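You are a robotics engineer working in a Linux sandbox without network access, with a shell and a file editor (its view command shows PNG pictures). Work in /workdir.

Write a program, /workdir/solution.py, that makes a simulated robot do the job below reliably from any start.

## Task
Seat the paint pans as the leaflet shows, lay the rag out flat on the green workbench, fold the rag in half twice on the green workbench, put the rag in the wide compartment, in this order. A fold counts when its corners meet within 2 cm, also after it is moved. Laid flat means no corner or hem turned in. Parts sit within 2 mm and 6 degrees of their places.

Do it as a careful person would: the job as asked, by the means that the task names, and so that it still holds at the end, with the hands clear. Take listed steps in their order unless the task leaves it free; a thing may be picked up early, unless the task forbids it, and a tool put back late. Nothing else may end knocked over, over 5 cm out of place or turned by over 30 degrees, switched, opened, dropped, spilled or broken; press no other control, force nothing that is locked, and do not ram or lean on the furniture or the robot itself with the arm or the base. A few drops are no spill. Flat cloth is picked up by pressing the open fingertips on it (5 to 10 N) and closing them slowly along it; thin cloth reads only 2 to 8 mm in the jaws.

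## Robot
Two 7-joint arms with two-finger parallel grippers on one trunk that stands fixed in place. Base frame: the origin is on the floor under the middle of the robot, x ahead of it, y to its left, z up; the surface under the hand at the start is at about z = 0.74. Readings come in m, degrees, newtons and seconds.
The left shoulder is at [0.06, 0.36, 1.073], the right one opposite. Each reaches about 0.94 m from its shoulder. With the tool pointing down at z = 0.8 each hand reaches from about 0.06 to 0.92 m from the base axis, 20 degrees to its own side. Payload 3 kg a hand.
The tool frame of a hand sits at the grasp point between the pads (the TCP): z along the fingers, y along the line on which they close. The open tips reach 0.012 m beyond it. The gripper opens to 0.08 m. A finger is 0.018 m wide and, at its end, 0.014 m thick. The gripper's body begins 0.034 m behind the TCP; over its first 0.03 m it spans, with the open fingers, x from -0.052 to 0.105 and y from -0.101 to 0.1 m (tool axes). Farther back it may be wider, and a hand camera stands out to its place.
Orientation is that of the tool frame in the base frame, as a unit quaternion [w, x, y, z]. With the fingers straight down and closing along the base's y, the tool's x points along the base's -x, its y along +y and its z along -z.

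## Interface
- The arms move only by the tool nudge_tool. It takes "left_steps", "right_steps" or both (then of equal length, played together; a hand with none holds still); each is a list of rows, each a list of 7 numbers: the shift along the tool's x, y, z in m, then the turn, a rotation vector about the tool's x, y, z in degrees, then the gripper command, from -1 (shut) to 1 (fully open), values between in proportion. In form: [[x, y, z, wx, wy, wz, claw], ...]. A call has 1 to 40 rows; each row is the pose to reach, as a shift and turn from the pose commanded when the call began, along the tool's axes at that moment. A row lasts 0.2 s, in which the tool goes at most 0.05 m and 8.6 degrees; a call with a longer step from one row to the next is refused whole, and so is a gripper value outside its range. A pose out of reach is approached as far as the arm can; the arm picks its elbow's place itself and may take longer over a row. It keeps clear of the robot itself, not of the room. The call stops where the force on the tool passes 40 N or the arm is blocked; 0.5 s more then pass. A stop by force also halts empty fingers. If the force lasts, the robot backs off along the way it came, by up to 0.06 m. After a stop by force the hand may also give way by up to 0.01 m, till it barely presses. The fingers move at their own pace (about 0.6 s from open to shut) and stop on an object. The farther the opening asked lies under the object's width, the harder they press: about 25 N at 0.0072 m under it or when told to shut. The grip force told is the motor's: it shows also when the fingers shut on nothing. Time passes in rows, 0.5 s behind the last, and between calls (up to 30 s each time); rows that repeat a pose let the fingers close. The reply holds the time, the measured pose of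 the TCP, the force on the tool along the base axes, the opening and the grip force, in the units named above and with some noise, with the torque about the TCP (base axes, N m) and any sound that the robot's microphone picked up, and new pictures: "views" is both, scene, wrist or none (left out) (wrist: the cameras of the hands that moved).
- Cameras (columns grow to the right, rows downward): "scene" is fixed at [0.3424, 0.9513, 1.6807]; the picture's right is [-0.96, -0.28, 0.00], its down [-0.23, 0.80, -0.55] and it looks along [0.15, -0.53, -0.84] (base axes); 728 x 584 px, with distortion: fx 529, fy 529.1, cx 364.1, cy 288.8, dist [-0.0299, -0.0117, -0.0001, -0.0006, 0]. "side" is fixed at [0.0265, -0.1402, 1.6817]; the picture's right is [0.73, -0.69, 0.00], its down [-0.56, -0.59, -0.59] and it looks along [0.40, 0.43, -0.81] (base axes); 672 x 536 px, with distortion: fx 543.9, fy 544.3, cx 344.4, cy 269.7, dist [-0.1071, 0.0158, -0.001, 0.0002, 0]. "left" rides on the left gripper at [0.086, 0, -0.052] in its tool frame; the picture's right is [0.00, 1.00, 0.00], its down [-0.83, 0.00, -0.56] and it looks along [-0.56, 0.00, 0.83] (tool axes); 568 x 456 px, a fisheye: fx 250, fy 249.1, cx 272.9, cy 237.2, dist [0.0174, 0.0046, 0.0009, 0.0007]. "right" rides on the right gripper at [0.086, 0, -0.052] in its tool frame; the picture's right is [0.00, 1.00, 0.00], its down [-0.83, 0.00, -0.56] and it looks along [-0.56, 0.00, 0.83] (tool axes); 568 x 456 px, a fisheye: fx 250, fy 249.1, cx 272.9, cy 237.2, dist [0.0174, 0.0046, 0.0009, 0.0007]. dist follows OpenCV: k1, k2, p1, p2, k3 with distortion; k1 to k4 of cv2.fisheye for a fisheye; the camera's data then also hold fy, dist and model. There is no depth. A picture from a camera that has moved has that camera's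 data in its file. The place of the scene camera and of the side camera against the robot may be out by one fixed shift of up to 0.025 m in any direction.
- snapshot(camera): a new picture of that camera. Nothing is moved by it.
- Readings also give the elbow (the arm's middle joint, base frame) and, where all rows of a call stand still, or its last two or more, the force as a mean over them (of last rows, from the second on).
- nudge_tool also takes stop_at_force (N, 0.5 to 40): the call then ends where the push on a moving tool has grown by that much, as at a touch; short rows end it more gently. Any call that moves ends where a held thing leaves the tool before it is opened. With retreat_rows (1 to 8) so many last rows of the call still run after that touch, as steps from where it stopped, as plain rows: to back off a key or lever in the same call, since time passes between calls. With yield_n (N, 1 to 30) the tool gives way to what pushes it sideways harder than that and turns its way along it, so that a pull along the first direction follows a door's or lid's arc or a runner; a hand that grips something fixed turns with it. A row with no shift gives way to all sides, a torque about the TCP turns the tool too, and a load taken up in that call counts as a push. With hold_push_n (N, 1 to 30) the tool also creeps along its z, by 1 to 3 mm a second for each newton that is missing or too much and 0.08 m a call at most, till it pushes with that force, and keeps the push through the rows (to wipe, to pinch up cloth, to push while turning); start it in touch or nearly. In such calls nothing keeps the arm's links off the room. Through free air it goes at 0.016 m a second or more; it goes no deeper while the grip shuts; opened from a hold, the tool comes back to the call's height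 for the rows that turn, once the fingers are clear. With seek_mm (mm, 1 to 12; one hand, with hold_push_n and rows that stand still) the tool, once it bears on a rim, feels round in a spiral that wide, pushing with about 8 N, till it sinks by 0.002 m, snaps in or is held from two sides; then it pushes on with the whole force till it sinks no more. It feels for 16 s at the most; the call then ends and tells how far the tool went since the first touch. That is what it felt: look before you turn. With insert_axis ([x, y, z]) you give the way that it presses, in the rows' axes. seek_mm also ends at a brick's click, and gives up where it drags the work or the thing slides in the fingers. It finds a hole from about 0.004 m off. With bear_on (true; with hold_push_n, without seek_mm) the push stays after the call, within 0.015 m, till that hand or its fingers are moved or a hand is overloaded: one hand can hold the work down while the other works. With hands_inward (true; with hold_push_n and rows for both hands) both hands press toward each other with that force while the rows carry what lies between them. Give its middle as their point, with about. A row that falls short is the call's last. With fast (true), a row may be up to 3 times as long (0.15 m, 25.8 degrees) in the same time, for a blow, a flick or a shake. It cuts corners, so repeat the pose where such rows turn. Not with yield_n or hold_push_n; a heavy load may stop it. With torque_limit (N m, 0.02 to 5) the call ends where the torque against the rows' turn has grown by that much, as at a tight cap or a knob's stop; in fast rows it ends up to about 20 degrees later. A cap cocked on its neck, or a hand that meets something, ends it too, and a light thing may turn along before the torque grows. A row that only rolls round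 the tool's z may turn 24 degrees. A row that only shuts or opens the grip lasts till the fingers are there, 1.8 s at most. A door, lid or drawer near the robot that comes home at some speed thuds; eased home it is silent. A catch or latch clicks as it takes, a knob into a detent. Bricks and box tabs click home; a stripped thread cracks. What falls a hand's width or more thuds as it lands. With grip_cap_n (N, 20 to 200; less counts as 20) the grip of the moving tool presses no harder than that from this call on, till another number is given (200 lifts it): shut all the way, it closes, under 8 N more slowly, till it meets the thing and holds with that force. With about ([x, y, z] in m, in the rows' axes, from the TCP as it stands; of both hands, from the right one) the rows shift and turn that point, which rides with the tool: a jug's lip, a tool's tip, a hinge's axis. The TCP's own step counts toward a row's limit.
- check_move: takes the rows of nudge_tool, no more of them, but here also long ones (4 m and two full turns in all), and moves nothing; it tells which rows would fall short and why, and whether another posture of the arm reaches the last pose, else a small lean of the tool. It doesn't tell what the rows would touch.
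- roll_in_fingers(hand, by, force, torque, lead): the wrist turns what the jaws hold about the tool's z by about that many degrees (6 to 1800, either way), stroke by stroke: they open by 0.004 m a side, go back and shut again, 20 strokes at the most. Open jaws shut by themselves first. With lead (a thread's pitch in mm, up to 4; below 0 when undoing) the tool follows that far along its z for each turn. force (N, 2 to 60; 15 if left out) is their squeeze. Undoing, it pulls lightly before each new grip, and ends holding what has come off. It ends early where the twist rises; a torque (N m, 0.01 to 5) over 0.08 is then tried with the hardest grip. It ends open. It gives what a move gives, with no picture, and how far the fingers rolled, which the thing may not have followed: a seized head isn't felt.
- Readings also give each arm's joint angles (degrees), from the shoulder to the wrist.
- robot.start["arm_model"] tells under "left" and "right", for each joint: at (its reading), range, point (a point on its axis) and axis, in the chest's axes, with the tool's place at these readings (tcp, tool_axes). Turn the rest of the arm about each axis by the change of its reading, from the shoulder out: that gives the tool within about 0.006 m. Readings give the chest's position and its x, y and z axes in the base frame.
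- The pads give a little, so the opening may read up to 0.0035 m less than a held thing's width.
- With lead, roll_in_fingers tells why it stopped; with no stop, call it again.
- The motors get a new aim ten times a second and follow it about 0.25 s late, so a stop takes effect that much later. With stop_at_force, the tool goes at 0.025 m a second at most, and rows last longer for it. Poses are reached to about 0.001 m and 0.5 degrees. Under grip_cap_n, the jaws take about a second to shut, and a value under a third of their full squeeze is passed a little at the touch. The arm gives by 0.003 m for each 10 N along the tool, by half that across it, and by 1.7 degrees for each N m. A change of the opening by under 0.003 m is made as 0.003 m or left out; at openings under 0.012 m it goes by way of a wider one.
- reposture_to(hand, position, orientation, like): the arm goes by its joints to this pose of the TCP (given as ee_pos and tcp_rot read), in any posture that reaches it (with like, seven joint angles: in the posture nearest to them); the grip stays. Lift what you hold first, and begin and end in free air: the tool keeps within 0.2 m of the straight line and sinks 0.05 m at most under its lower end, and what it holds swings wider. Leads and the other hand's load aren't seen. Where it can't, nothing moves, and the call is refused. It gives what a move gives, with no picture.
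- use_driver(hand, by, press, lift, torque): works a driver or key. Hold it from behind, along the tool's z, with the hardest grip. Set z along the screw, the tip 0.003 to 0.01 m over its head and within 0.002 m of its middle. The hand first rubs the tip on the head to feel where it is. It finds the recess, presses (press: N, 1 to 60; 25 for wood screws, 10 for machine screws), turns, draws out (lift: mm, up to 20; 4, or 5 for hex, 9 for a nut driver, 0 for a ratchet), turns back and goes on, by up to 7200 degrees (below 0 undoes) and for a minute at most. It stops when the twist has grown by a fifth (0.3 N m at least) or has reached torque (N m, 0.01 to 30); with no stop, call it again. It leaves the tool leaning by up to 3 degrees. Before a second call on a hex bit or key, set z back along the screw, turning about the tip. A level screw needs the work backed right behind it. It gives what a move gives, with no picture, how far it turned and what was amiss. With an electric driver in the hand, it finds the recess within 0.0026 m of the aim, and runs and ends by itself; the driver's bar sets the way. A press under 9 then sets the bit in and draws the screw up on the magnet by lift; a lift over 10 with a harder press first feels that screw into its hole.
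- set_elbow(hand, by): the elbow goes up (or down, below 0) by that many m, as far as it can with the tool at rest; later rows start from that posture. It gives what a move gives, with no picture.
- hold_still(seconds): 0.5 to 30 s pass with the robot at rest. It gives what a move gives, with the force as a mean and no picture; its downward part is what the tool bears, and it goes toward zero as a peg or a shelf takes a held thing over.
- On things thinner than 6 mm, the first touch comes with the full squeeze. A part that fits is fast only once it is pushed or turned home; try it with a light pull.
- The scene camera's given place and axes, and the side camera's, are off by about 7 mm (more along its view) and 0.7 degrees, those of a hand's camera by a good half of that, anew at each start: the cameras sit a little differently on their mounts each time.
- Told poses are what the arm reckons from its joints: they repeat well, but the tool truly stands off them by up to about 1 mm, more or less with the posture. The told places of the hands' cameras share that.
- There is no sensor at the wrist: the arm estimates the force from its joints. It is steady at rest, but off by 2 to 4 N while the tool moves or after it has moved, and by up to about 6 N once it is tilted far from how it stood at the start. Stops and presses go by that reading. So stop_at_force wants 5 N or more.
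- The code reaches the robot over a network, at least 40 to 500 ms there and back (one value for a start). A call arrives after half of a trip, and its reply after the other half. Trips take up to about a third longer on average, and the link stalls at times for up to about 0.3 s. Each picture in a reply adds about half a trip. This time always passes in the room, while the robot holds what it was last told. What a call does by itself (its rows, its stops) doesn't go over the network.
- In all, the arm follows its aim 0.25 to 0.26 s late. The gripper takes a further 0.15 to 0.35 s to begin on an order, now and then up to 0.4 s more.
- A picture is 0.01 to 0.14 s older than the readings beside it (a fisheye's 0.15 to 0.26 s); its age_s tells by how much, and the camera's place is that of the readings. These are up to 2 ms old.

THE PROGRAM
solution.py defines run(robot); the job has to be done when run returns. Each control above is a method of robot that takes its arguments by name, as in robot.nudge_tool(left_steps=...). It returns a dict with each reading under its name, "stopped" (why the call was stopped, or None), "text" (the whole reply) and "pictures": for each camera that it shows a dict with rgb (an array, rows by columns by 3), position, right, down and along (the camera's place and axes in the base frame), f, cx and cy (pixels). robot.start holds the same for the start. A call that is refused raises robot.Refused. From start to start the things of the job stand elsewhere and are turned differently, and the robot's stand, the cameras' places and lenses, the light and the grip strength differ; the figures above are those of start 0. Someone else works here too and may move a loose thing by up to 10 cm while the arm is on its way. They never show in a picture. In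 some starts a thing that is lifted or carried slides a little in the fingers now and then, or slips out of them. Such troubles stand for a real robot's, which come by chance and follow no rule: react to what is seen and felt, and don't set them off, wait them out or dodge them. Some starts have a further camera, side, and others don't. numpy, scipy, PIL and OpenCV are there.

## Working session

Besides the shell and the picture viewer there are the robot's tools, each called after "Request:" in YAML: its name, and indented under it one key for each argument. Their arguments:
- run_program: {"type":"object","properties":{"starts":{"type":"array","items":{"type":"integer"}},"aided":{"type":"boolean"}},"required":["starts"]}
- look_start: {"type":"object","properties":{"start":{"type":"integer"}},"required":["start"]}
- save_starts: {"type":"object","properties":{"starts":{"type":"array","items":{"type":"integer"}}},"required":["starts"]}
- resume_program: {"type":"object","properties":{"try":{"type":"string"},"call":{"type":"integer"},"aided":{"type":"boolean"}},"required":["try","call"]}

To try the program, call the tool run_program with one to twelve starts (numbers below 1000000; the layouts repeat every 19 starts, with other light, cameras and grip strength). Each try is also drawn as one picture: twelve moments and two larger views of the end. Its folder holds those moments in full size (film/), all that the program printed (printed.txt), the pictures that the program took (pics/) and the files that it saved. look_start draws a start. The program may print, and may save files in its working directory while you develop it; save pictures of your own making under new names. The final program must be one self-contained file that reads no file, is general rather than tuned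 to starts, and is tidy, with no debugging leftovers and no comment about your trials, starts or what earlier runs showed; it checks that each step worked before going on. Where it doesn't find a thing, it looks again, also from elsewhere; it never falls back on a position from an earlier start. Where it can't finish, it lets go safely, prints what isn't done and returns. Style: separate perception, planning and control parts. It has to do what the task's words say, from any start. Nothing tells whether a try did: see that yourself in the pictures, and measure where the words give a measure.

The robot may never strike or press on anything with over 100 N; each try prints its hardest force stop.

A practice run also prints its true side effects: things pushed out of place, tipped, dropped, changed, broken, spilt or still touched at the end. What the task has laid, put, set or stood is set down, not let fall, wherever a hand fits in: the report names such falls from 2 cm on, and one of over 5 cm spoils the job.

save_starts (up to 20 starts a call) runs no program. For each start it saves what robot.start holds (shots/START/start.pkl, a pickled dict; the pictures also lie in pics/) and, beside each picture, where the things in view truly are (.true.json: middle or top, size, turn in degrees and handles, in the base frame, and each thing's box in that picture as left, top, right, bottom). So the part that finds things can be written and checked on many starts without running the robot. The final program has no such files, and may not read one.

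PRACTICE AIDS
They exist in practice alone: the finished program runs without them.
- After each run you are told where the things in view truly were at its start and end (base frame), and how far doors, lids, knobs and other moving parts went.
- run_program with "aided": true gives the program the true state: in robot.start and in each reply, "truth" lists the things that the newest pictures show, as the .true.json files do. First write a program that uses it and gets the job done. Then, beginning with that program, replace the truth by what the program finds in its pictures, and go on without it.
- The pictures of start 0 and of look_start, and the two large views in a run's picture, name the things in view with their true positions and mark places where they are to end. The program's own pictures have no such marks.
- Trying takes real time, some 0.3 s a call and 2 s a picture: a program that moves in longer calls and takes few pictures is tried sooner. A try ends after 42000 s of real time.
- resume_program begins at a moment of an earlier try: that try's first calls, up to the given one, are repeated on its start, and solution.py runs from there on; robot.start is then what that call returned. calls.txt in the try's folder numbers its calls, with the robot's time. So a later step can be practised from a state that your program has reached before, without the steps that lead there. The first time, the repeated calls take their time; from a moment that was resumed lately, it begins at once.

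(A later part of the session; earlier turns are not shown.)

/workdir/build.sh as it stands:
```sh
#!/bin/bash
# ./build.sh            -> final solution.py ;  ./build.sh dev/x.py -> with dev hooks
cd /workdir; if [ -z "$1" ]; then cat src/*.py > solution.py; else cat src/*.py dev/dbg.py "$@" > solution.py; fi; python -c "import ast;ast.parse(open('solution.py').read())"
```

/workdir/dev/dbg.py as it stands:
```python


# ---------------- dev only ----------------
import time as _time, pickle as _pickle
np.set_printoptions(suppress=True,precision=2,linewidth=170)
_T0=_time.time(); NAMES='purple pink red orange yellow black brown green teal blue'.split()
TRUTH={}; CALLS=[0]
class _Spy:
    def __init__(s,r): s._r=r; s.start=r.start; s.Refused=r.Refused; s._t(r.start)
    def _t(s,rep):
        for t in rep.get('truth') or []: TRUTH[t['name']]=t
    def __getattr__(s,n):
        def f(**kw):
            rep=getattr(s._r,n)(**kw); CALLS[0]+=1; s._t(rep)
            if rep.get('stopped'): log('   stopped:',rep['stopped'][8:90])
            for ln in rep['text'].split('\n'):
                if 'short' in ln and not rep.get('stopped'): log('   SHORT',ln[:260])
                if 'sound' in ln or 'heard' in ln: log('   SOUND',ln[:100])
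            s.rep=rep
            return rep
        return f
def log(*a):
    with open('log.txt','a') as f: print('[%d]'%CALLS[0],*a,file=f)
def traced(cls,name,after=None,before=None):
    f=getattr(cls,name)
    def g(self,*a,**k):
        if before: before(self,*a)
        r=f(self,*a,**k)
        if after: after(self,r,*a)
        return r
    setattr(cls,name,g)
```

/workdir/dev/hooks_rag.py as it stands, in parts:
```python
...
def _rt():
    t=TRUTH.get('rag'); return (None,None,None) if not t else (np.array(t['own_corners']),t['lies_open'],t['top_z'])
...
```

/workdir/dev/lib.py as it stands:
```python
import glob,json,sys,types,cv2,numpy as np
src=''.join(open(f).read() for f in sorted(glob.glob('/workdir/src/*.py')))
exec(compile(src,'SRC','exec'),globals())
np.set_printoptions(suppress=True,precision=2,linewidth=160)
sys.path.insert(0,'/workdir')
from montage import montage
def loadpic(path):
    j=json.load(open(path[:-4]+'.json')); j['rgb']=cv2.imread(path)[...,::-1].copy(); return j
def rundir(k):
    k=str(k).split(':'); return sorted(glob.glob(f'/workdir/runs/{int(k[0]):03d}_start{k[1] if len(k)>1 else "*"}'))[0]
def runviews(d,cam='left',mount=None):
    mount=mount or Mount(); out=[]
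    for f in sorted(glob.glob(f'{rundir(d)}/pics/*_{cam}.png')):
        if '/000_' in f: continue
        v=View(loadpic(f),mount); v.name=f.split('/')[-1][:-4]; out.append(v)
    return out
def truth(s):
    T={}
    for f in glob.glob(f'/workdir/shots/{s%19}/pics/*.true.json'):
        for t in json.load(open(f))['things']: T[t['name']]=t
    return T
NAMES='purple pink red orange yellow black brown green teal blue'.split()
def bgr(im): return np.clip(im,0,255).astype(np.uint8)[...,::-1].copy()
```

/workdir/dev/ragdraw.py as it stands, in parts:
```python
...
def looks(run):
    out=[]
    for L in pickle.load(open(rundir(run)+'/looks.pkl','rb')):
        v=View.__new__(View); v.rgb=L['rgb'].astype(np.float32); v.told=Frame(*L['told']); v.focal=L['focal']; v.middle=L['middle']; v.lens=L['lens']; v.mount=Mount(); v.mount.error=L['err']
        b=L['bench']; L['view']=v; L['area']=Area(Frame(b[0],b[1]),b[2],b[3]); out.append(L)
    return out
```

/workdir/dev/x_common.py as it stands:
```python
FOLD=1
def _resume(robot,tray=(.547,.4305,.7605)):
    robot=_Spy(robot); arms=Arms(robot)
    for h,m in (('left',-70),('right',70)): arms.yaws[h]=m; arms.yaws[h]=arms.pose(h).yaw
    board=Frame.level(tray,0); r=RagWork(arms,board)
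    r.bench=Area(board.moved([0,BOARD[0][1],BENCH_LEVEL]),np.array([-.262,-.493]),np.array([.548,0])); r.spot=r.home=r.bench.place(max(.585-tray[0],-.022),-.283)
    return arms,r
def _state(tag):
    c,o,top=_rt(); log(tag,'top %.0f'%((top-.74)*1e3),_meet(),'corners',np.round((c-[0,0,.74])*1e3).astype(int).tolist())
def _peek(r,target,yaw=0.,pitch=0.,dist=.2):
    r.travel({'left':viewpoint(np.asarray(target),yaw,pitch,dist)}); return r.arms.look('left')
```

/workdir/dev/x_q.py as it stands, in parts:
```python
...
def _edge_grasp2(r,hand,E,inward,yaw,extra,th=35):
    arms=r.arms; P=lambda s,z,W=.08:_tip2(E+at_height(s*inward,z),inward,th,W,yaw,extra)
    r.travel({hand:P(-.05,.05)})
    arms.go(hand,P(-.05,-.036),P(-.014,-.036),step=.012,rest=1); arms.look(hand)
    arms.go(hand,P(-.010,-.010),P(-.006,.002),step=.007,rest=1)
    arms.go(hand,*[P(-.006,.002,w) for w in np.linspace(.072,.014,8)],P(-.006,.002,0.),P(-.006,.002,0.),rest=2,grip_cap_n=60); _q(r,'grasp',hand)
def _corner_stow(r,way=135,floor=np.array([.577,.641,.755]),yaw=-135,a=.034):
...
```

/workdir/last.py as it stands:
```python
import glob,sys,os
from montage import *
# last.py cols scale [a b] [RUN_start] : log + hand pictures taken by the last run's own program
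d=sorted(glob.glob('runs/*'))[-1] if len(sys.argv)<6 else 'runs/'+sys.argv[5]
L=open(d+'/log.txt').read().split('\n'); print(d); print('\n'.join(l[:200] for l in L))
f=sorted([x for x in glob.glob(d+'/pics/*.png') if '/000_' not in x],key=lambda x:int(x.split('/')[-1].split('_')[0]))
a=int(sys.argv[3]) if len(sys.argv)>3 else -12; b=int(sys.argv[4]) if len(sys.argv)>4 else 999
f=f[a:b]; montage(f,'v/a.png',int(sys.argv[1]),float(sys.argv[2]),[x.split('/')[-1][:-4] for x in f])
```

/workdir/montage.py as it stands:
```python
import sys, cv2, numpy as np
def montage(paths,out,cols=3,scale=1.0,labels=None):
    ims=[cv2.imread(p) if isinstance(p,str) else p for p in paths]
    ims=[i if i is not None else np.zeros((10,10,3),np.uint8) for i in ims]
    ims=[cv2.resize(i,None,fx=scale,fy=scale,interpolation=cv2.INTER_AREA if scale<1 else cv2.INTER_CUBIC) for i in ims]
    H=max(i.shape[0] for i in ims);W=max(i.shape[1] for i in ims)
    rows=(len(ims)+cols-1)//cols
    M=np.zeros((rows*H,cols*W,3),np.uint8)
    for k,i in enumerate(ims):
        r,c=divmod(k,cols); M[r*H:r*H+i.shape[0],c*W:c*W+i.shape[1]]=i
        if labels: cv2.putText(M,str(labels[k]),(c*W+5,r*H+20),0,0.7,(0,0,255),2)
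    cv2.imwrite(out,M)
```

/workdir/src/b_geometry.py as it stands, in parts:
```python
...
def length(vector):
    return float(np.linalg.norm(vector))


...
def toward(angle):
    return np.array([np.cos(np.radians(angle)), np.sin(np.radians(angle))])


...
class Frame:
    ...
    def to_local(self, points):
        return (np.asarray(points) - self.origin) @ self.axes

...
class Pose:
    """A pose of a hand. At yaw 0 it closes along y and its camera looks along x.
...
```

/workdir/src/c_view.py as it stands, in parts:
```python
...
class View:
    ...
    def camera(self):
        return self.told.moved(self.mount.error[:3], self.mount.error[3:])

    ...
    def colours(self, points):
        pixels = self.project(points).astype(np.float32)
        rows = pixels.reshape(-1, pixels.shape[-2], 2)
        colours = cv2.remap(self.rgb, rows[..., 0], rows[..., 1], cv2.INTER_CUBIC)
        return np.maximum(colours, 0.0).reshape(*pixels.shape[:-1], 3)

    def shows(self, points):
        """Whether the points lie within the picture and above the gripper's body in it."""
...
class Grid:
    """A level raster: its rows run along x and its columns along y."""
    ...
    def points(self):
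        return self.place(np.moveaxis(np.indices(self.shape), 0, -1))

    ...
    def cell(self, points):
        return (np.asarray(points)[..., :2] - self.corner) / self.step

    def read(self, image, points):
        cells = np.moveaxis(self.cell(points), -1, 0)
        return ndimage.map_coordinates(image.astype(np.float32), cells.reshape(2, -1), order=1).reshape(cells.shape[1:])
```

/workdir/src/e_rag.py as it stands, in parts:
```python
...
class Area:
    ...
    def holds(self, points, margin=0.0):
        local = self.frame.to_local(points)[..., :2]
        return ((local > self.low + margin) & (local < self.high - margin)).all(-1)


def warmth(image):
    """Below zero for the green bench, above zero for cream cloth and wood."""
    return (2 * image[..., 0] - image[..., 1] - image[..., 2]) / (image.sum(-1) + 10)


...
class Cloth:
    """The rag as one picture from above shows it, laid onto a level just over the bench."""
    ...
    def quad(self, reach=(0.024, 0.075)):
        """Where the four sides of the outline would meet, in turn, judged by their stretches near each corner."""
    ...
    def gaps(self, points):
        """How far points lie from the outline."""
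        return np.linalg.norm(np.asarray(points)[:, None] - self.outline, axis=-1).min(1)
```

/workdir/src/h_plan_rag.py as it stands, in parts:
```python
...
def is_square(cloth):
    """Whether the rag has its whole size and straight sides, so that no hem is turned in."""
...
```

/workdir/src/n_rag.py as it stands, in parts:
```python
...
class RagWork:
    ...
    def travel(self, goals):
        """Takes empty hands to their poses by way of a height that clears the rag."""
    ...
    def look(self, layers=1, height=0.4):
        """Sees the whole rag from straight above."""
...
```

```bash
cd /workdir; python last.py 4 0.6 -8 | grep -v look
```

```text
runs/040_start1
[3] == before worst 12 fwd [ 2  1  4 -7] side [-4  4 -1  1] z [1 1 4 8] at [431  85] top 27 w 80.0
[11] == turned worst 16 x [410 415 412 418] y [-226 -221 -230 -226] z [-9  5 -2 -8] top 23 w 80.0 29.6
[11]     worst 16 fwd [ 0  0  4 -5] side [-4  4 -2  1] z [-9 -8 -2  5] at [ 414 -226] top 23 w 80.0
[12]    SHORT left hand out of reach, approached as far as the arm can: row 13 (row 13: the arm would meet the other arm; short by 0.008 m and 9.0 degrees)
[12] TRAVEL FAILED [('left', '[ 410 -219  822] y-180', '[ 449 -163  934] y-77')]
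[13]    SHORT left hand out of reach, approached as far as the arm can: row 1 (row 1: the arm would meet the other arm; short by 0.012 m and 6.0 degrees)
[15]    SHORT left hand out of reach, approached as far as the arm can: row 1 (row 1: the arm would meet the other arm; short by 0.007 m and 4.0 degrees)
[16]    SHORT left hand out of reach, approached as far as the arm can: row 1 (row 1: the arm would meet the other arm; short by 0.011 m and 7.0 degrees)
[17] grasp worst 16 x [410 415 412 418] y [-226 -221 -230 -226] z [-9  5 -2 -8] top 23 w 72.0 29.6
[19] lifted worst 16 fwd [ 0  0 -4  5] side [ 4 -4  2 -1] z [-9 -8 -2  5] at [ 414 -226] top 23 w 0.0
[21] hang worst 16 fwd [ 2 -3 -2  2] side [ 3 -3  4 -4] z [-9 -8 -2  5] at [ 414 -226] top 23 w 0.0
[23] half worst 16 fwd [ 2 -3 -2  2] side [ 3 -3  4 -4] z [-9 -8 -2  5] at [ 414 -226] top 23 w 0.0
[25] down worst 16 fwd [ 2 -3 -2  2] side [ 3 -3  4 -4] z [-9 -8 -2  5] at [ 414 -226] top 23 w 0.0
[29] == stowed worst 16 fwd [ 2 -3 -2  2] side [ 3 -3  4 -4] z [-9 -8 -2  5] at [ 414 -226] top 23 w 80.0
```

View /workdir/v/a.png

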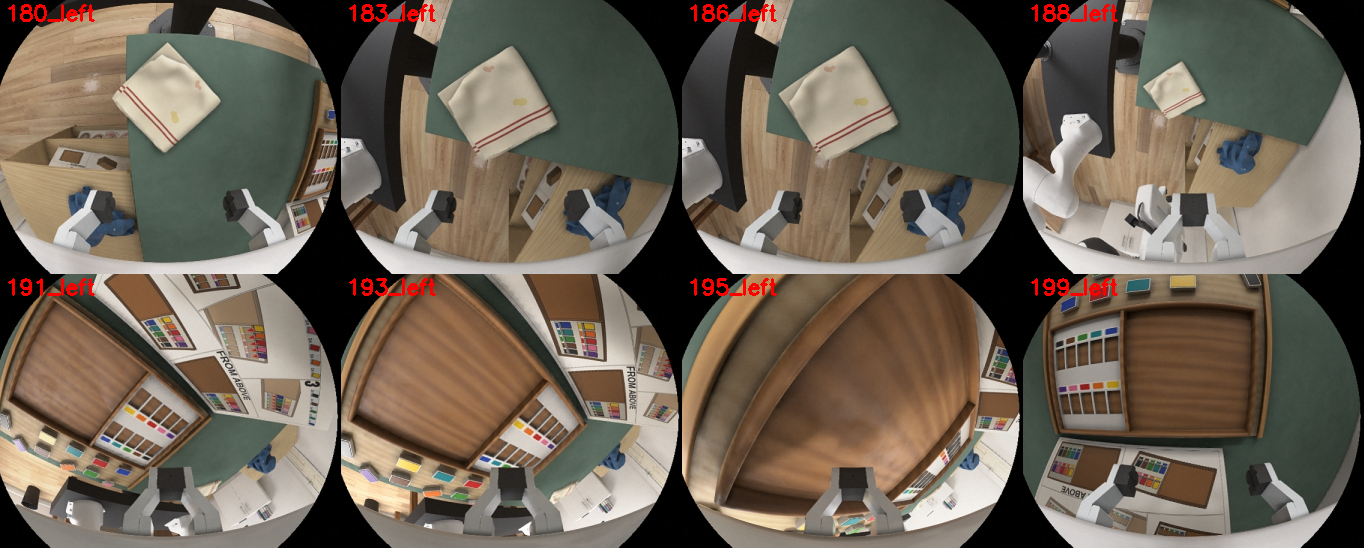

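```bash
cd /workdir; cat > dev/q5.py <<'E'
def run(robot):
    arms,r=_resume(robot); e=-.195; arms.look('left'); T=_rt()[0].mean(0)
    r.travel({'right':Pose(np.array([.36,-.70,1.03]),-10.)})
    _edge_grasp2(r,'left',np.array([T[0],e,.74]),toward(90),-180.,np.array([-10.,0]))
    _corner_stow(r)
E
./build.sh dev/hooks_rag.py dev/x_common.py dev/x_q.py dev/q5.py
```

```text
(no output)
```

Request:
resume_program:
  try: "040_start1"
  call: 142
  aided: true

```text
start 1: the program ran to its end; ended at 413 s after 21 calls; force stops 0; side effects: none; picture: runs/041_start1/film.png
truly, at the start (base frame, m): yellow paint pan middle [0.408, 0.63, 0.756], turned 1.0 degrees; orange paint pan middle [0.33, 0.54, 0.756], turned 36.0 degrees; red paint pan middle [0.408, 0.466, 0.756], turned 0.0 degrees; pink paint pan middle [0.315, 0.387, 0.755], turned 90.0 degrees; purple paint pan middle [0.321, 0.699, 0.756], turned -43.0 degrees; blue paint pan middle [0.408, 0.384, 0.756], turned 3.0 degrees; teal paint pan middle [0.408, 0.548, 0.756], turned -3.0 degrees; green paint pan middle [0.345, 0.466, 0.756], turned -1.0 degrees; brown paint pan middle [0.345, 0.63, 0.756], turned 0.0 degrees; black paint pan middle [0.377, 0.76, 0.756], turned 108.0 degrees; rag middle [0.515, 0.011, 0.767], its own corners [[0.563, 0.024, 0.741], [0.497, 0.104, 0.741], [0.566, 0.063, 0.797], [0.497, -0.11, 0.741]], 21% lying open; green workbench top [0.707, 0.518, 0.74], turned 90.0 degrees; wide compartment top [0.577, 0.641, 0.755], turned 90.0 degrees; paint board middle [0.515, 0.548, 0.75], turned -90.0 degrees; sketch box middle [0.577, 0.548, 0.761], turned -90.0 degrees
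truly, at the end (base frame, m): yellow paint pan middle [0.408, 0.63, 0.756], turned 1.0 degrees; orange paint pan middle [0.33, 0.54, 0.756], turned 36.0 degrees; red paint pan middle [0.408, 0.466, 0.756], turned 0.0 degrees; pink paint pan middle [0.315, 0.387, 0.755], turned 90.0 degrees; purple paint pan middle [0.321, 0.699, 0.756], turned -43.0 degrees; blue paint pan middle [0.408, 0.384, 0.756], turned 3.0 degrees; teal paint pan middle [0.408, 0.548, 0.756], turned -3.0 degrees; green paint pan middle [0.345, 0.466, 0.756], turned -1.0 degrees; brown paint pan middle [0.345, 0.63, 0.756], turned 0.0 degrees; black paint pan middle [0.377, 0.76, 0.756], turned 108.0 degrees; rag middle [0.571, 0.662, 0.764], its own corners [[0.502, 0.718, 0.773], [0.496, 0.717, 0.756], [0.492, 0.718, 0.757], [0.502, 0.724, 0.772]], 24% lying open; green workbench top [0.707, 0.518, 0.74], turned 90.0 degrees; wide compartment top [0.577, 0.641, 0.755], turned 90.0 degrees; sketch box middle [0.577, 0.548, 0.761], turned -90.0 degrees; paint leaflet middle [0.828, 0.502, 0.873], turned -92.0 degrees; paint board middle [0.515, 0.548, 0.75], turned -90.0 degrees
```

```bash
cd /workdir; python last.py 4 0.6 -8 | grep -v look
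```

```text
runs/041_start1
[9] grasp worst 8 x [410 414 410 416] y [-219 -215 -218 -221] z [29 33 37 33] top 37 w 6.7 29.6
[11] lifted worst 9 fwd [-2 -1  1  3] side [ 4 -4  2 -1] z [301 304 307 300] at [ 416 -106] top 307 w 5.3
[13] hang worst 8 fwd [-3 -2  3  2] side [ 3 -4  2 -1] z [284 287 289 281] at [670 554] top 289 w 5.3
[15] half worst 8 fwd [-3 -1  3  1] side [ 3 -4  1  0] z [198 201 202 195] at [598 626] top 202 w 5.3
[17] down worst 9 fwd [-3 -1  3  1] side [ 3 -5  2  0] z [65 68 69 62] at [523 702] top 69 w 5.5
[21] == stowed worst 19 fwd [-4  1  3  0] side [-2 -6  5  3] z [33 32 17 16] at [498 719] top 42 w 79.8
```

View /workdir/v/a.png

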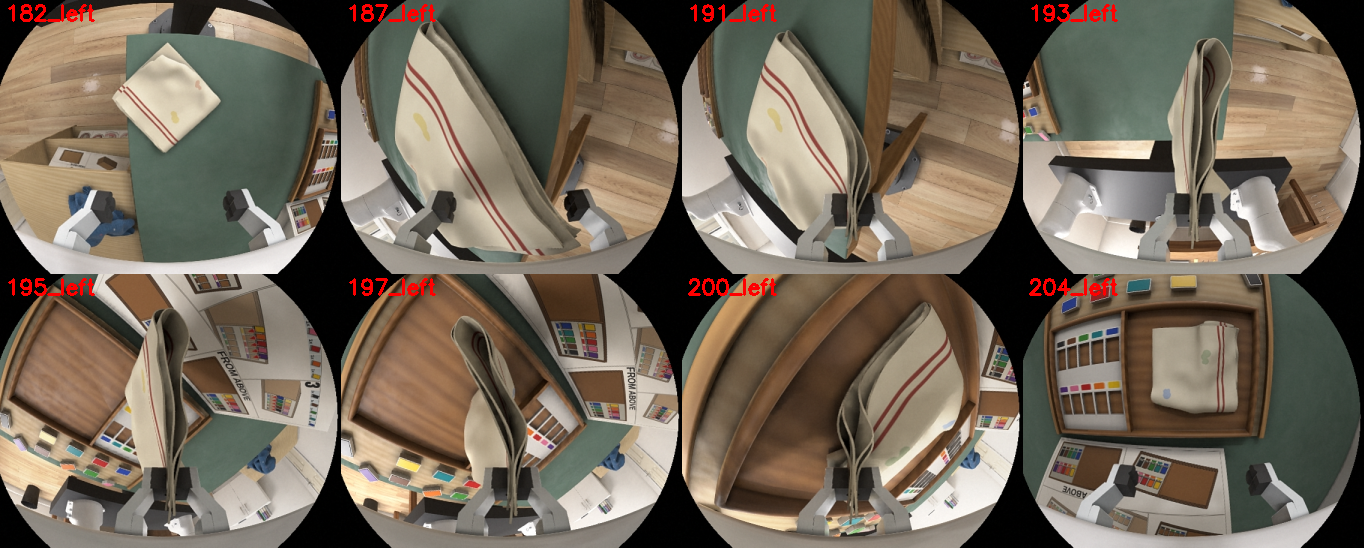

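```bash
cd /workdir
grep -c -E "LAY BY ONE" runs/036_start*/log.txt | tr '\n' ' '; grep -h -E "LOST" runs/036_start*/log.txt; cat corners.py | head -20; for s in 27 29 32 23 21; do echo -n "$s: "; grep -E "^\[[0-9]+\] look" runs/036_start$s/log.txt | awk '{for(i=1;i<=NF;i++) if($i=="open") printf "%s/%s ", $5,$(i+1)}'; echo; done
```

```text
runs/036_start19/log.txt:0 runs/036_start21/log.txt:0 runs/036_start22/log.txt:0 runs/036_start23/log.txt:0 runs/036_start25/log.txt:0 runs/036_start26/log.txt:0 runs/036_start27/log.txt:0 runs/036_start29/log.txt:0 runs/036_start30/log.txt:0 runs/036_start32/log.txt:0 [117] LOST in fold 1
# corners.py RUN:START/a-b ... : the four corners of each look, enlarged
exec(open('/workdir/dev/lib.py').read()); exec(open('/workdir/dev/ragdraw.py').read())
ims=[]
for r in sys.argv[3:]:
    r,_,sel=r.partition('/'); Ls=list(enumerate(looks(r))); a,_,b=sel.partition('-')
    for i,L in Ls[int(a):int(b or a)+1]:
        c=Cloth(L['view'],L['area']); q=c.box(); m=q.mean(0); T=[]
        q=sorted(q,key=lambda p:(p[0]>m[0],p[1]>m[1]))
        for p in q:
            g=Grid(p+.035*unit(m-p),.05,c.grid.z,.0007); im=bgr(L['view'].colours(g.points())); P=lambda p: tuple(int(round(v)) for v in g.cell(np.asarray(p))[::-1])
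            if L['truth'][0] is not None:
              for k,t in enumerate(L['truth'][0]): cv2.circle(im,P(t),2,(255,0,255),-1); cv2.putText(im,'%d:%d'%(k,round((t[2]-.74)*1e3)),P(t+[.012,0,0]),0,.4,(255,0,255),1)
            for t in L['pinch']: cv2.circle(im,P(t),3,(255,0,0),1)
            T.append(im)
        im=np.vstack([np.hstack(T[:2]),np.hstack(T[2:])]); cv2.putText(im,f"{r}/{i} {L['truth'][1]}",(80,150),0,.55,(0,0,0),2); ims.append(im)
montage(ims,'v/a.png',int(sys.argv[1]),float(sys.argv[2]))
27: 0.21/0.2 0.49/0.49 0.49/0.49 0.75/0.74 0.98/0.98 0.94/0.94 0.96/0.95 0.97/0.99 1.01/1.0 0.50/0.52 0.50/0.51 0.49/0.51 0.48/0.5 0.48/0.5 
29: 0.22/0.23 0.41/0.45 0.71/0.72 0.87/0.99 0.28/0.95 0.90/0.96 0.96/0.99 0.94/0.93 0.80/0.99 0.52/0.54 0.42/0.53 0.51/0.53 0.44/0.53 0.28/0.3 0.27/0.27 0.23/0.26 
32: 0.20/0.2 0.45/0.46 0.88/0.88 0.92/0.92 0.99/0.99 0.99/1.0 0.96/0.96 0.99/1.0 0.97/0.97 0.50/0.51 0.26/0.27 0.21/0.2 0.21/0.21 
23: 0.19/0.19 0.47/0.46 0.82/0.82 0.98/0.97 0.50/0.51 0.26/0.26 0.21/0.21 0.19/0.2 
21: 0.22/0.2 0.31/0.3 0.44/0.43 0.44/0.44 0.47/0.48 0.87/0.87 0.87/0.87 0.94/0.93 0.98/0.97 0.51/0.52 0.26/0.27 0.21/0.22 0.21/0.22 
```

```bash
cd /workdir; cat dev/lib.py dev/ragdraw.py looks.py | cut -c1-260; python - <<'E'
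exec(open('/workdir/dev/lib.py').read()); exec(open('/workdir/dev/ragdraw.py').read())
ims=[]
for r,sel in (('36:27',(4,7,8)),('36:29',(3,4,6,8)),('36:32',(4,5,7)),('36:23',(3,)),('36:21',(8,))):
    Ls=looks(r)
    for i in sel:
        L=Ls[i]; c=Cloth(L['view'],L['area']); m=L['truth'][0].mean(0); g=Grid(m,.2,.742,.0012); im=bgr(L['view'].colours(g.points())); P=lambda p: tuple(int(round(v)) for v in g.cell(np.asarray(p))[::-1])
        for p in c.outline[::4]: cv2.circle(im,P(p),0,(255,0,0),-1)
        for t in L['truth'][0]: cv2.circle(im,P(t),2,(255,0,255),-1)
        q=c.quad(); cv2.putText(im,f"{r}/{i} {L['truth'][1]} sq{int(is_square(c))} {np.round(c.gaps(q)*1e3).astype(int)}",(3,14),0,.45,(255,255,255),1); ims.append(im)
montage(ims,'v/a.png',4,1.0)
E
```

```text
import glob,json,sys,types,cv2,numpy as np
src=''.join(open(f).read() for f in sorted(glob.glob('/workdir/src/*.py')))
exec(compile(src,'SRC','exec'),globals())
np.set_printoptions(suppress=True,precision=2,linewidth=160)
sys.path.insert(0,'/workdir')
from montage import montage
def loadpic(path):
    j=json.load(open(path[:-4]+'.json')); j['rgb']=cv2.imread(path)[...,::-1].copy(); return j
def rundir(k):
    k=str(k).split(':'); return sorted(glob.glob(f'/workdir/runs/{int(k[0]):03d}_start{k[1] if len(k)>1 else "*"}'))[0]
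def runviews(d,cam='left',mount=None):
    mount=mount or Mount(); out=[]
    for f in sorted(glob.glob(f'{rundir(d)}/pics/*_{cam}.png')):
        if '/000_' in f: continue
        v=View(loadpic(f),mount); v.name=f.split('/')[-1][:-4]; out.append(v)
    return out
def truth(s):
    T={}
    for f in glob.glob(f'/workdir/shots/{s%19}/pics/*.true.json'):
        for t in json.load(open(f))['things']: T[t['name']]=t
    return T
NAMES='purple pink red orange yellow black brown green teal blue'.split()
def bgr(im): return np.clip(im,0,255).astype(np.uint8)[...,::-1].copy()
def draw(view,cloth,truth=None,label='',half=.26,extra=None):
    c=cloth.middle if cloth.outline is not None else view.camera.origin[:2]
    g=Grid(c,half,cloth.grid.z,.001); im=bgr(view.colours(g.points()))
    P=lambda p: tuple(int(round(v)) for v in g.cell(np.asarray(p))[::-1])
    if cloth.outline is not None:
        for p in cloth.outline[::3]: cv2.circle(im,P(p),0,(255,255,0),-1)
        for k in cloth.corners():
            for s in k.sides: cv2.line(im,P(k.point),P(k.point+.03*s),(0,0,255),1)
            cv2.putText(im,'%.2f'%k.trust,P(k.point-.02*k.inward+[0,-.015]),0,.55,(0,255,255),2)
    if truth is not None:
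        for i,t in enumerate(truth):
            q=view.on_plane(view.project(np.array(t)),Frame.level([0,0,g.z],0))
            cv2.circle(im,P(q),4,(255,0,255),-1); cv2.putText(im,'%d:%d'%(i,round((t[2]-.74)*1e3)),P(q+[.018,0,0]),0,.45,(255,0,255),1)
    for p,col in extra or []: cv2.circle(im,P(p),7,col,2)
    cv2.putText(im,label,(4,18),0,.6,(255,255,255),2)
    return im[::-1,::-1].copy() if False else im
import pickle
def looks(run):
    out=[]
    for L in pickle.load(open(rundir(run)+'/looks.pkl','rb')):
        v=View.__new__(View); v.rgb=L['rgb'].astype(np.float32); v.told=Frame(*L['told']); v.focal=L['focal']; v.middle=L['middle']; v.lens=L['lens']; v.mount=Mount(); v.mount.error=L['err']
        b=L['bench']; L['view']=v; L['area']=Area(Frame(b[0],b[1]),b[2],b[3]); out.append(L)
    return out
# looks.py cols scale RUN:START[/a-b] ...
exec(open('/workdir/dev/lib.py').read()); exec(open('/workdir/dev/ragdraw.py').read())
ims=[]
for r in sys.argv[3:]:
    r,_,sel=r.partition('/'); Ls=list(enumerate(looks(r)))
    if sel:
        idx=[]
        for part in sel.split(','):
            a,_,b=part.partition('-'); idx+=list(range(int(a),int(b or a)+1))
        Ls=[x for x in Ls if x[0] in idx]
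    for i,L in Ls:
        c=Cloth(L['view'],L['area']); ims.append(draw(L['view'],c,L['truth'][0],f"{r}/{i} {L['truth'][1]}",half=.23,extra=[(p,(255,0,0)) for p in L['pinch']]))
montage(ims,'v/a.png',int(sys.argv[1]),float(sys.argv[2]))
```

View /workdir/v/a.png

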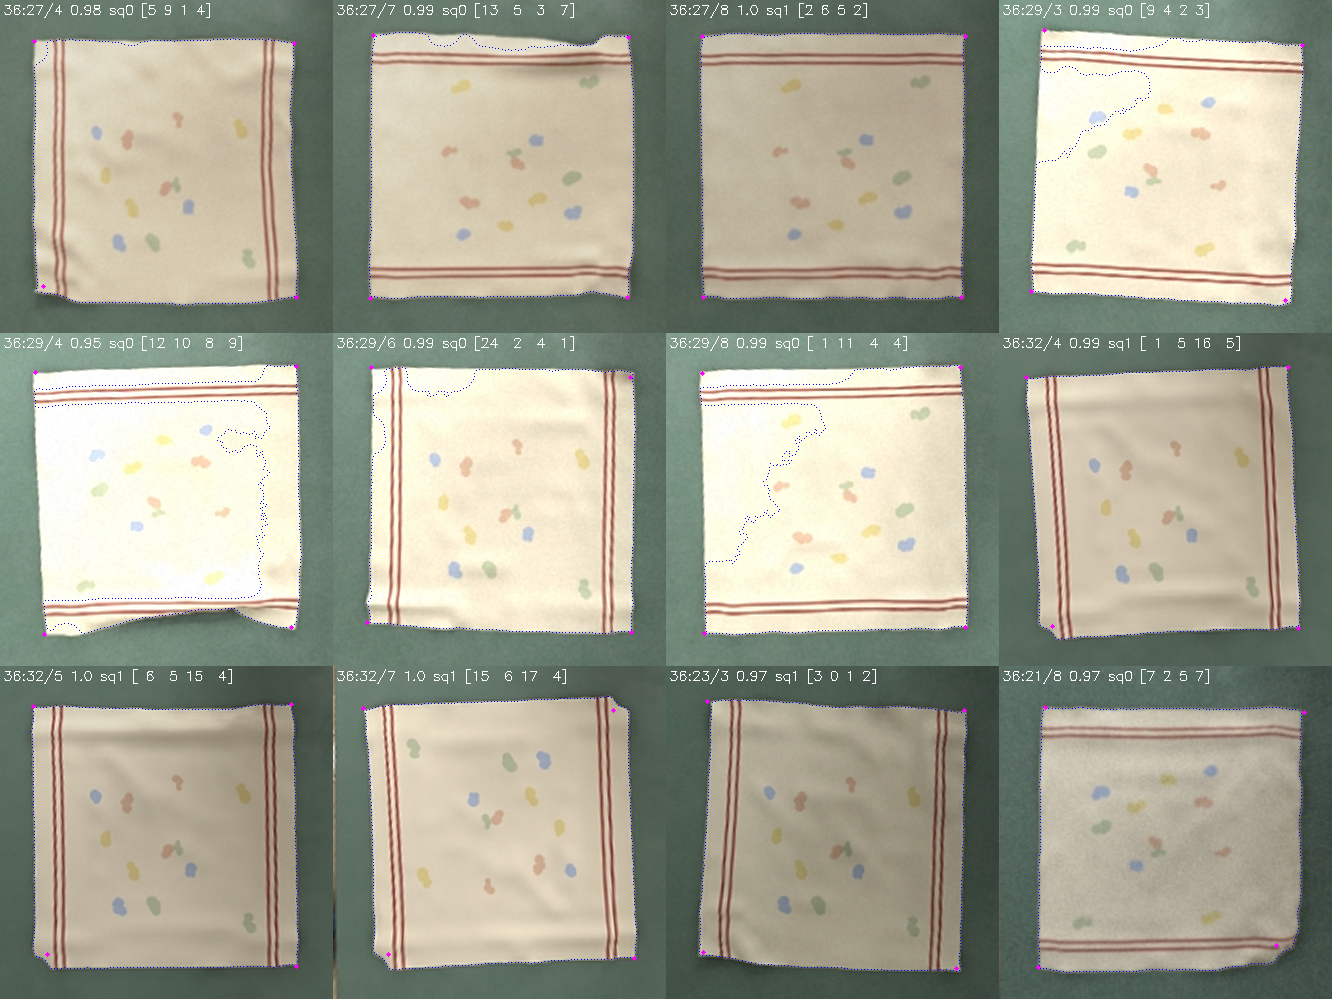

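```bash
cd /workdir; python - <<'E'
exec(open('/workdir/dev/lib.py').read()); exec(open('/workdir/dev/ragdraw.py').read())
ims=[]
for d in sorted(glob.glob('runs/02[78]_*')+glob.glob('runs/036_*')):
    r=d[5:8]+':'+d.split('start')[1]
    try: Ls=looks(r)
    except Exception: continue
    st=None
    for i,L in enumerate(Ls):
        T,o,_=L['truth']
        if T is None or o<.96: continue
        v=L['view']; m=T.mean(0)
        for k in range(4):
            s=[length(T[k]-T[j]) for j in range(4) if j!=k]; s.sort()
            if s[0]<.305 and s[1]<.305:
                g=Grid(T[k],.035,.742,.0005); im=bgr(v.colours(g.points())); P=lambda p: tuple(int(round(x)) for x in g.cell(np.asarray(p))[::-1])
                cv2.circle(im,P(T[k]),2,(255,0,255),-1); cv2.putText(im,f"{r[1:]}/{i} c{k} z{(T[k][2]-.74)*1e3:.0f}",(1,12),0,.38,(0,0,255),1); ims.append(im)
        if st is None:
            u=np.linspace(.06,.94,30); pts=np.array([(T[0]*(1-a)+T[1]*a)*(1-b)+(T[3]*(1-a)+T[2]*a)*b for a in u for b in u])[None]
            cl=v.colours(pts)[0]; ring=(m+(pts[0]-m)*1.0); g=Grid(m,.3,.74,.005); p=g.points(); ok=L['area'].holds(p,.01)&(np.linalg.norm(p-m,axis=-1)>.235)&v.shows(p)&(v.camera.to_local(p)[...,1]<.3*v.camera.to_local(p)[...,2]); be=v.colours(p)[ok]
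            wb,wc=warmth(be),warmth(cl); st=1
            print(r,'bench R',np.percentile(be[:,0],[50,99.5]).round(),'w',np.percentile(wb,[20,50,99]).round(2),'cloth R',np.percentile(cl[:,0],[2,50]).round(),'w',np.percentile(wc,[3,50]).round(2))
print(len(ims)); montage(ims[:40],'v/a.png',10,1.0)
E
```

```text
027:1 bench R [ 77. 106.] w [-0.07 -0.06 -0.03] cloth R [143. 198.] w [0.07 0.08]
027:11 bench R [ 67. 140.] w [-0.09 -0.08 -0.  ] cloth R [146. 167.] w [0.05 0.07]
027:14 bench R [ 97. 136.] w [-0.08 -0.07  0.01] cloth R [168. 217.] w [0.07 0.08]
027:3 bench R [ 81. 228.] w [-0.11 -0.1   0.03] cloth R [154. 204.] w [0.03 0.04]
027:8 bench R [ 66. 109.] w [-0.1  -0.09  0.04] cloth R [113. 161.] w [0.03 0.06]
028:0 bench R [ 75. 105.] w [-0.06 -0.05 -0.02] cloth R [153. 192.] w [0.09 0.1 ]
028:12 bench R [ 74. 195.] w [-0.1  -0.08  0.04] cloth R [147. 176.] w [0.05 0.07]
028:14 bench R [ 94. 122.] w [-0.08 -0.07 -0.03] cloth R [151. 216.] w [0.06 0.08]
028:16 bench R [77. 98.] w [-0.09 -0.08 -0.05] cloth R [149. 178.] w [0.06 0.07]
028:17 bench R [ 79. 106.] w [-0.08 -0.07 -0.04] cloth R [144. 196.] w [0.07 0.08]
028:18 bench R [70. 96.] w [-0.07 -0.06 -0.02] cloth R [130. 174.] w [0.07 0.08]
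028:5 bench R [ 79. 106.] w [-0.09 -0.08  0.01] cloth R [133. 184.] w [0.06 0.08]
036:19 bench R [ 76. 113.] w [-0.07 -0.06 -0.04] cloth R [153. 199.] w [0.08 0.09]
036:21 bench R [ 70. 123.] w [-0.1  -0.09  0.03] cloth R [152. 181.] w [0.04 0.06]
036:22 bench R [ 71. 189.] w [-0.16 -0.15 -0.02] cloth R [140. 181.] w [-0.02 -0.01]
036:23 bench R [ 63. 172.] w [-0.09 -0.08  0.06] cloth R [118. 159.] w [0.06 0.08]
036:25 bench R [ 78. 113.] w [-0.06 -0.05 -0.  ] cloth R [145. 199.] w [0.08 0.09]
036:27 bench R [ 86. 156.] w [-0.07 -0.06  0.07] cloth R [149. 213.] w [0.05 0.09]
036:29 bench R [100. 211.] w [-0.09 -0.08  0.05] cloth R [224. 253.] w [0.02 0.07]
036:30 bench R [ 86. 120.] w [-0.08 -0.07 -0.03] cloth R [169. 214.] w [0.06 0.08]
036:32 bench R [ 85. 148.] w [-0.08 -0.07  0.05] cloth R [157. 200.] w [0.07 0.08]
48
```

View /workdir/v/a.png

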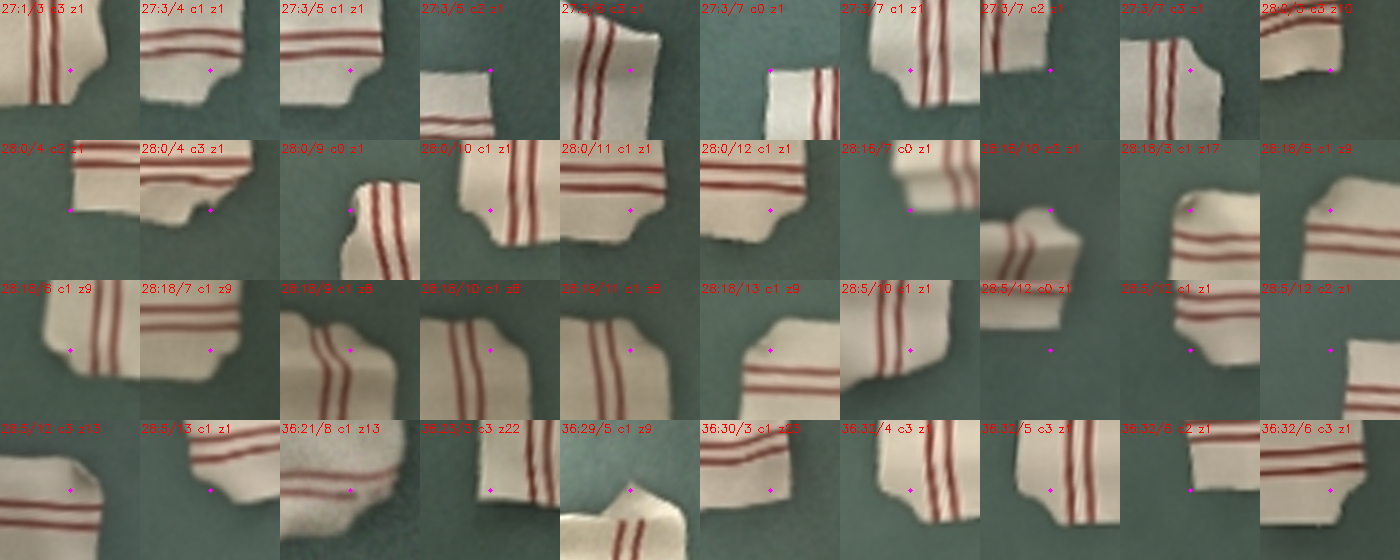

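```bash
cd /workdir
grep -l LOST runs/036_start*/log.txt; grep -B6 -h "LOST" runs/036_start*/log.txt | cut -c1-170; grep -B3 -h "== fold1" runs/036_start{23,25,22}/log.txt | cut -c1-190; grep -h "== fold1" runs/036_start*/log.txt | tr '\n' ' '; grep -h "FAILED" runs/036_start26/log.txt | head -3 | cut -c1-200;  grep -h "SHORT" runs/036_start*/log.txt | sed 's/.*(row [0-9]*: //' | cut -c1-45 | sort | uniq -c | sort -rn | head -5
```

```text
runs/036_start26/log.txt
[100]   plan hem 0.36 out [ 0.5 -0.9]
[105]   pinch False l [619  36 759] y-128 w0.0 z755 r [ 447 -111  759] y9 w2.3 z754  c1@26 c0@42
[109] NOT FLAT
[111] look 8 size 0.42 sides [322 255 266 275]  open 0.43 0.783 d01 244 d32 233 d03 287 d12 190 d02 334 d13 59 t 274.2
[116]    stopped: in row 1 (left hand): the force on the tool passed its limit at 43 N (the readings
[116]   pinch True l [397 121 759] y-49 w12.2 z753 r [542 -44 759] y131 w29.7 z755  c2@122 c1@97
[117] LOST in fold 1
[63] look 3 size 0.98 sides [307 303 312 309]  open 0.97 0.762 d01 310 d32 302 d03 304 d12 308 d02 438 d13 427 t 176.4
[68]   pinch True l [556 146 759] y-93 w2.5 z754 r [ 541 -119  759] y87 w2.7 z754  c0@155 c2@152
[76] look 4 size 0.50 sides [320 157 312 153]  open 0.51 0.757 d01 9 d32 33 d03 299 d12 312 d02 315 d13 297 t 218.3
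[76] == fold1 [(8, 3), (28, 17)] top 17
--
[64] look 3 size 0.99 sides [311 306 315 313]  open 0.98 0.75 d01 310 d32 312 d03 312 d12 310 d02 444 d13 436 t 174.7
[69]   pinch True l [613 151 758] y-89 w3.0 z754 r [ 619 -117  758] y91 w3.0 z754  c3@157 c0@153
[77] look 4 size 0.51 sides [320 147 315 159]  open 0.51 0.755 d01 14 d32 8 d03 315 d12 311 d02 320 d13 306 t 213.9
[77] == fold1 [(3, -8), (5, -5)] top 15
--
[65] look 3 size 1.00 sides [315 312 317 310]  open 0.98 0.751 d01 309 d32 308 d03 314 d12 308 d02 441 d13 436 t 168.6
[70]   pinch True l [550 146 759] y-88 w2.6 z754 r [ 561 -120  759] y92 w2.9 z754  c2@150 c0@158
[78] look 4 size 0.51 sides [322 155 316 158]  open 0.52 0.756 d01 316 d32 310 d03 14 d12 6 d02 319 d13 307 t 207.5
[78] == fold1 [(8, -8), (5, -3)] top 16
[134] == fold1 [(5, 1), (5, 0)] top 14 [139] == fold1 [(7, -22), (-7, -44)] top 17 [78] == fold1 [(8, -8), (5, -3)] top 16 [76] == fold1 [(8, 3), (28, 17)] top 17 [77] == fold1 [(3, -8), (5, -5)] top 15 [146] == fold1 [(4, -2), (4, -2)] top 15 [156] == fold1 [(39, -23), (2, -17)] top 16 [92] == fold1 [(4, -1), (3, 0)] top 15 [159] == fold1 [(20, 12), (-7, 13)] top 15 [34] APPROACH FAILED [('left', '[578  22 759] y-34', '[572  25 847] y-33'), ('right', '[756 -81 759] y142', '[757 -82 829] y143')]
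[41] APPROACH FAILED [('left', '[578  22 759] y-34', '[573  26 845] y-33'), ('right', '[749 -79 759] y149', '[749 -79 830] y149')]
[63] APPROACH FAILED [('left', '[598   0 759] y-14', '[585   7 850] y-19'), ('right', '[744 -83 759] y160', '[744 -83 828] y160')]
      8 the arm would meet the other arm; short by 0.
      1 the arm is stretched; short by 0.009 m and 0.
```

```bash
cd /workdir; python looks.py 4 0.7 36:23/3-4 36:26/2-3 36:29/8-9 36:32/8-9
```

```text
(no output)
```

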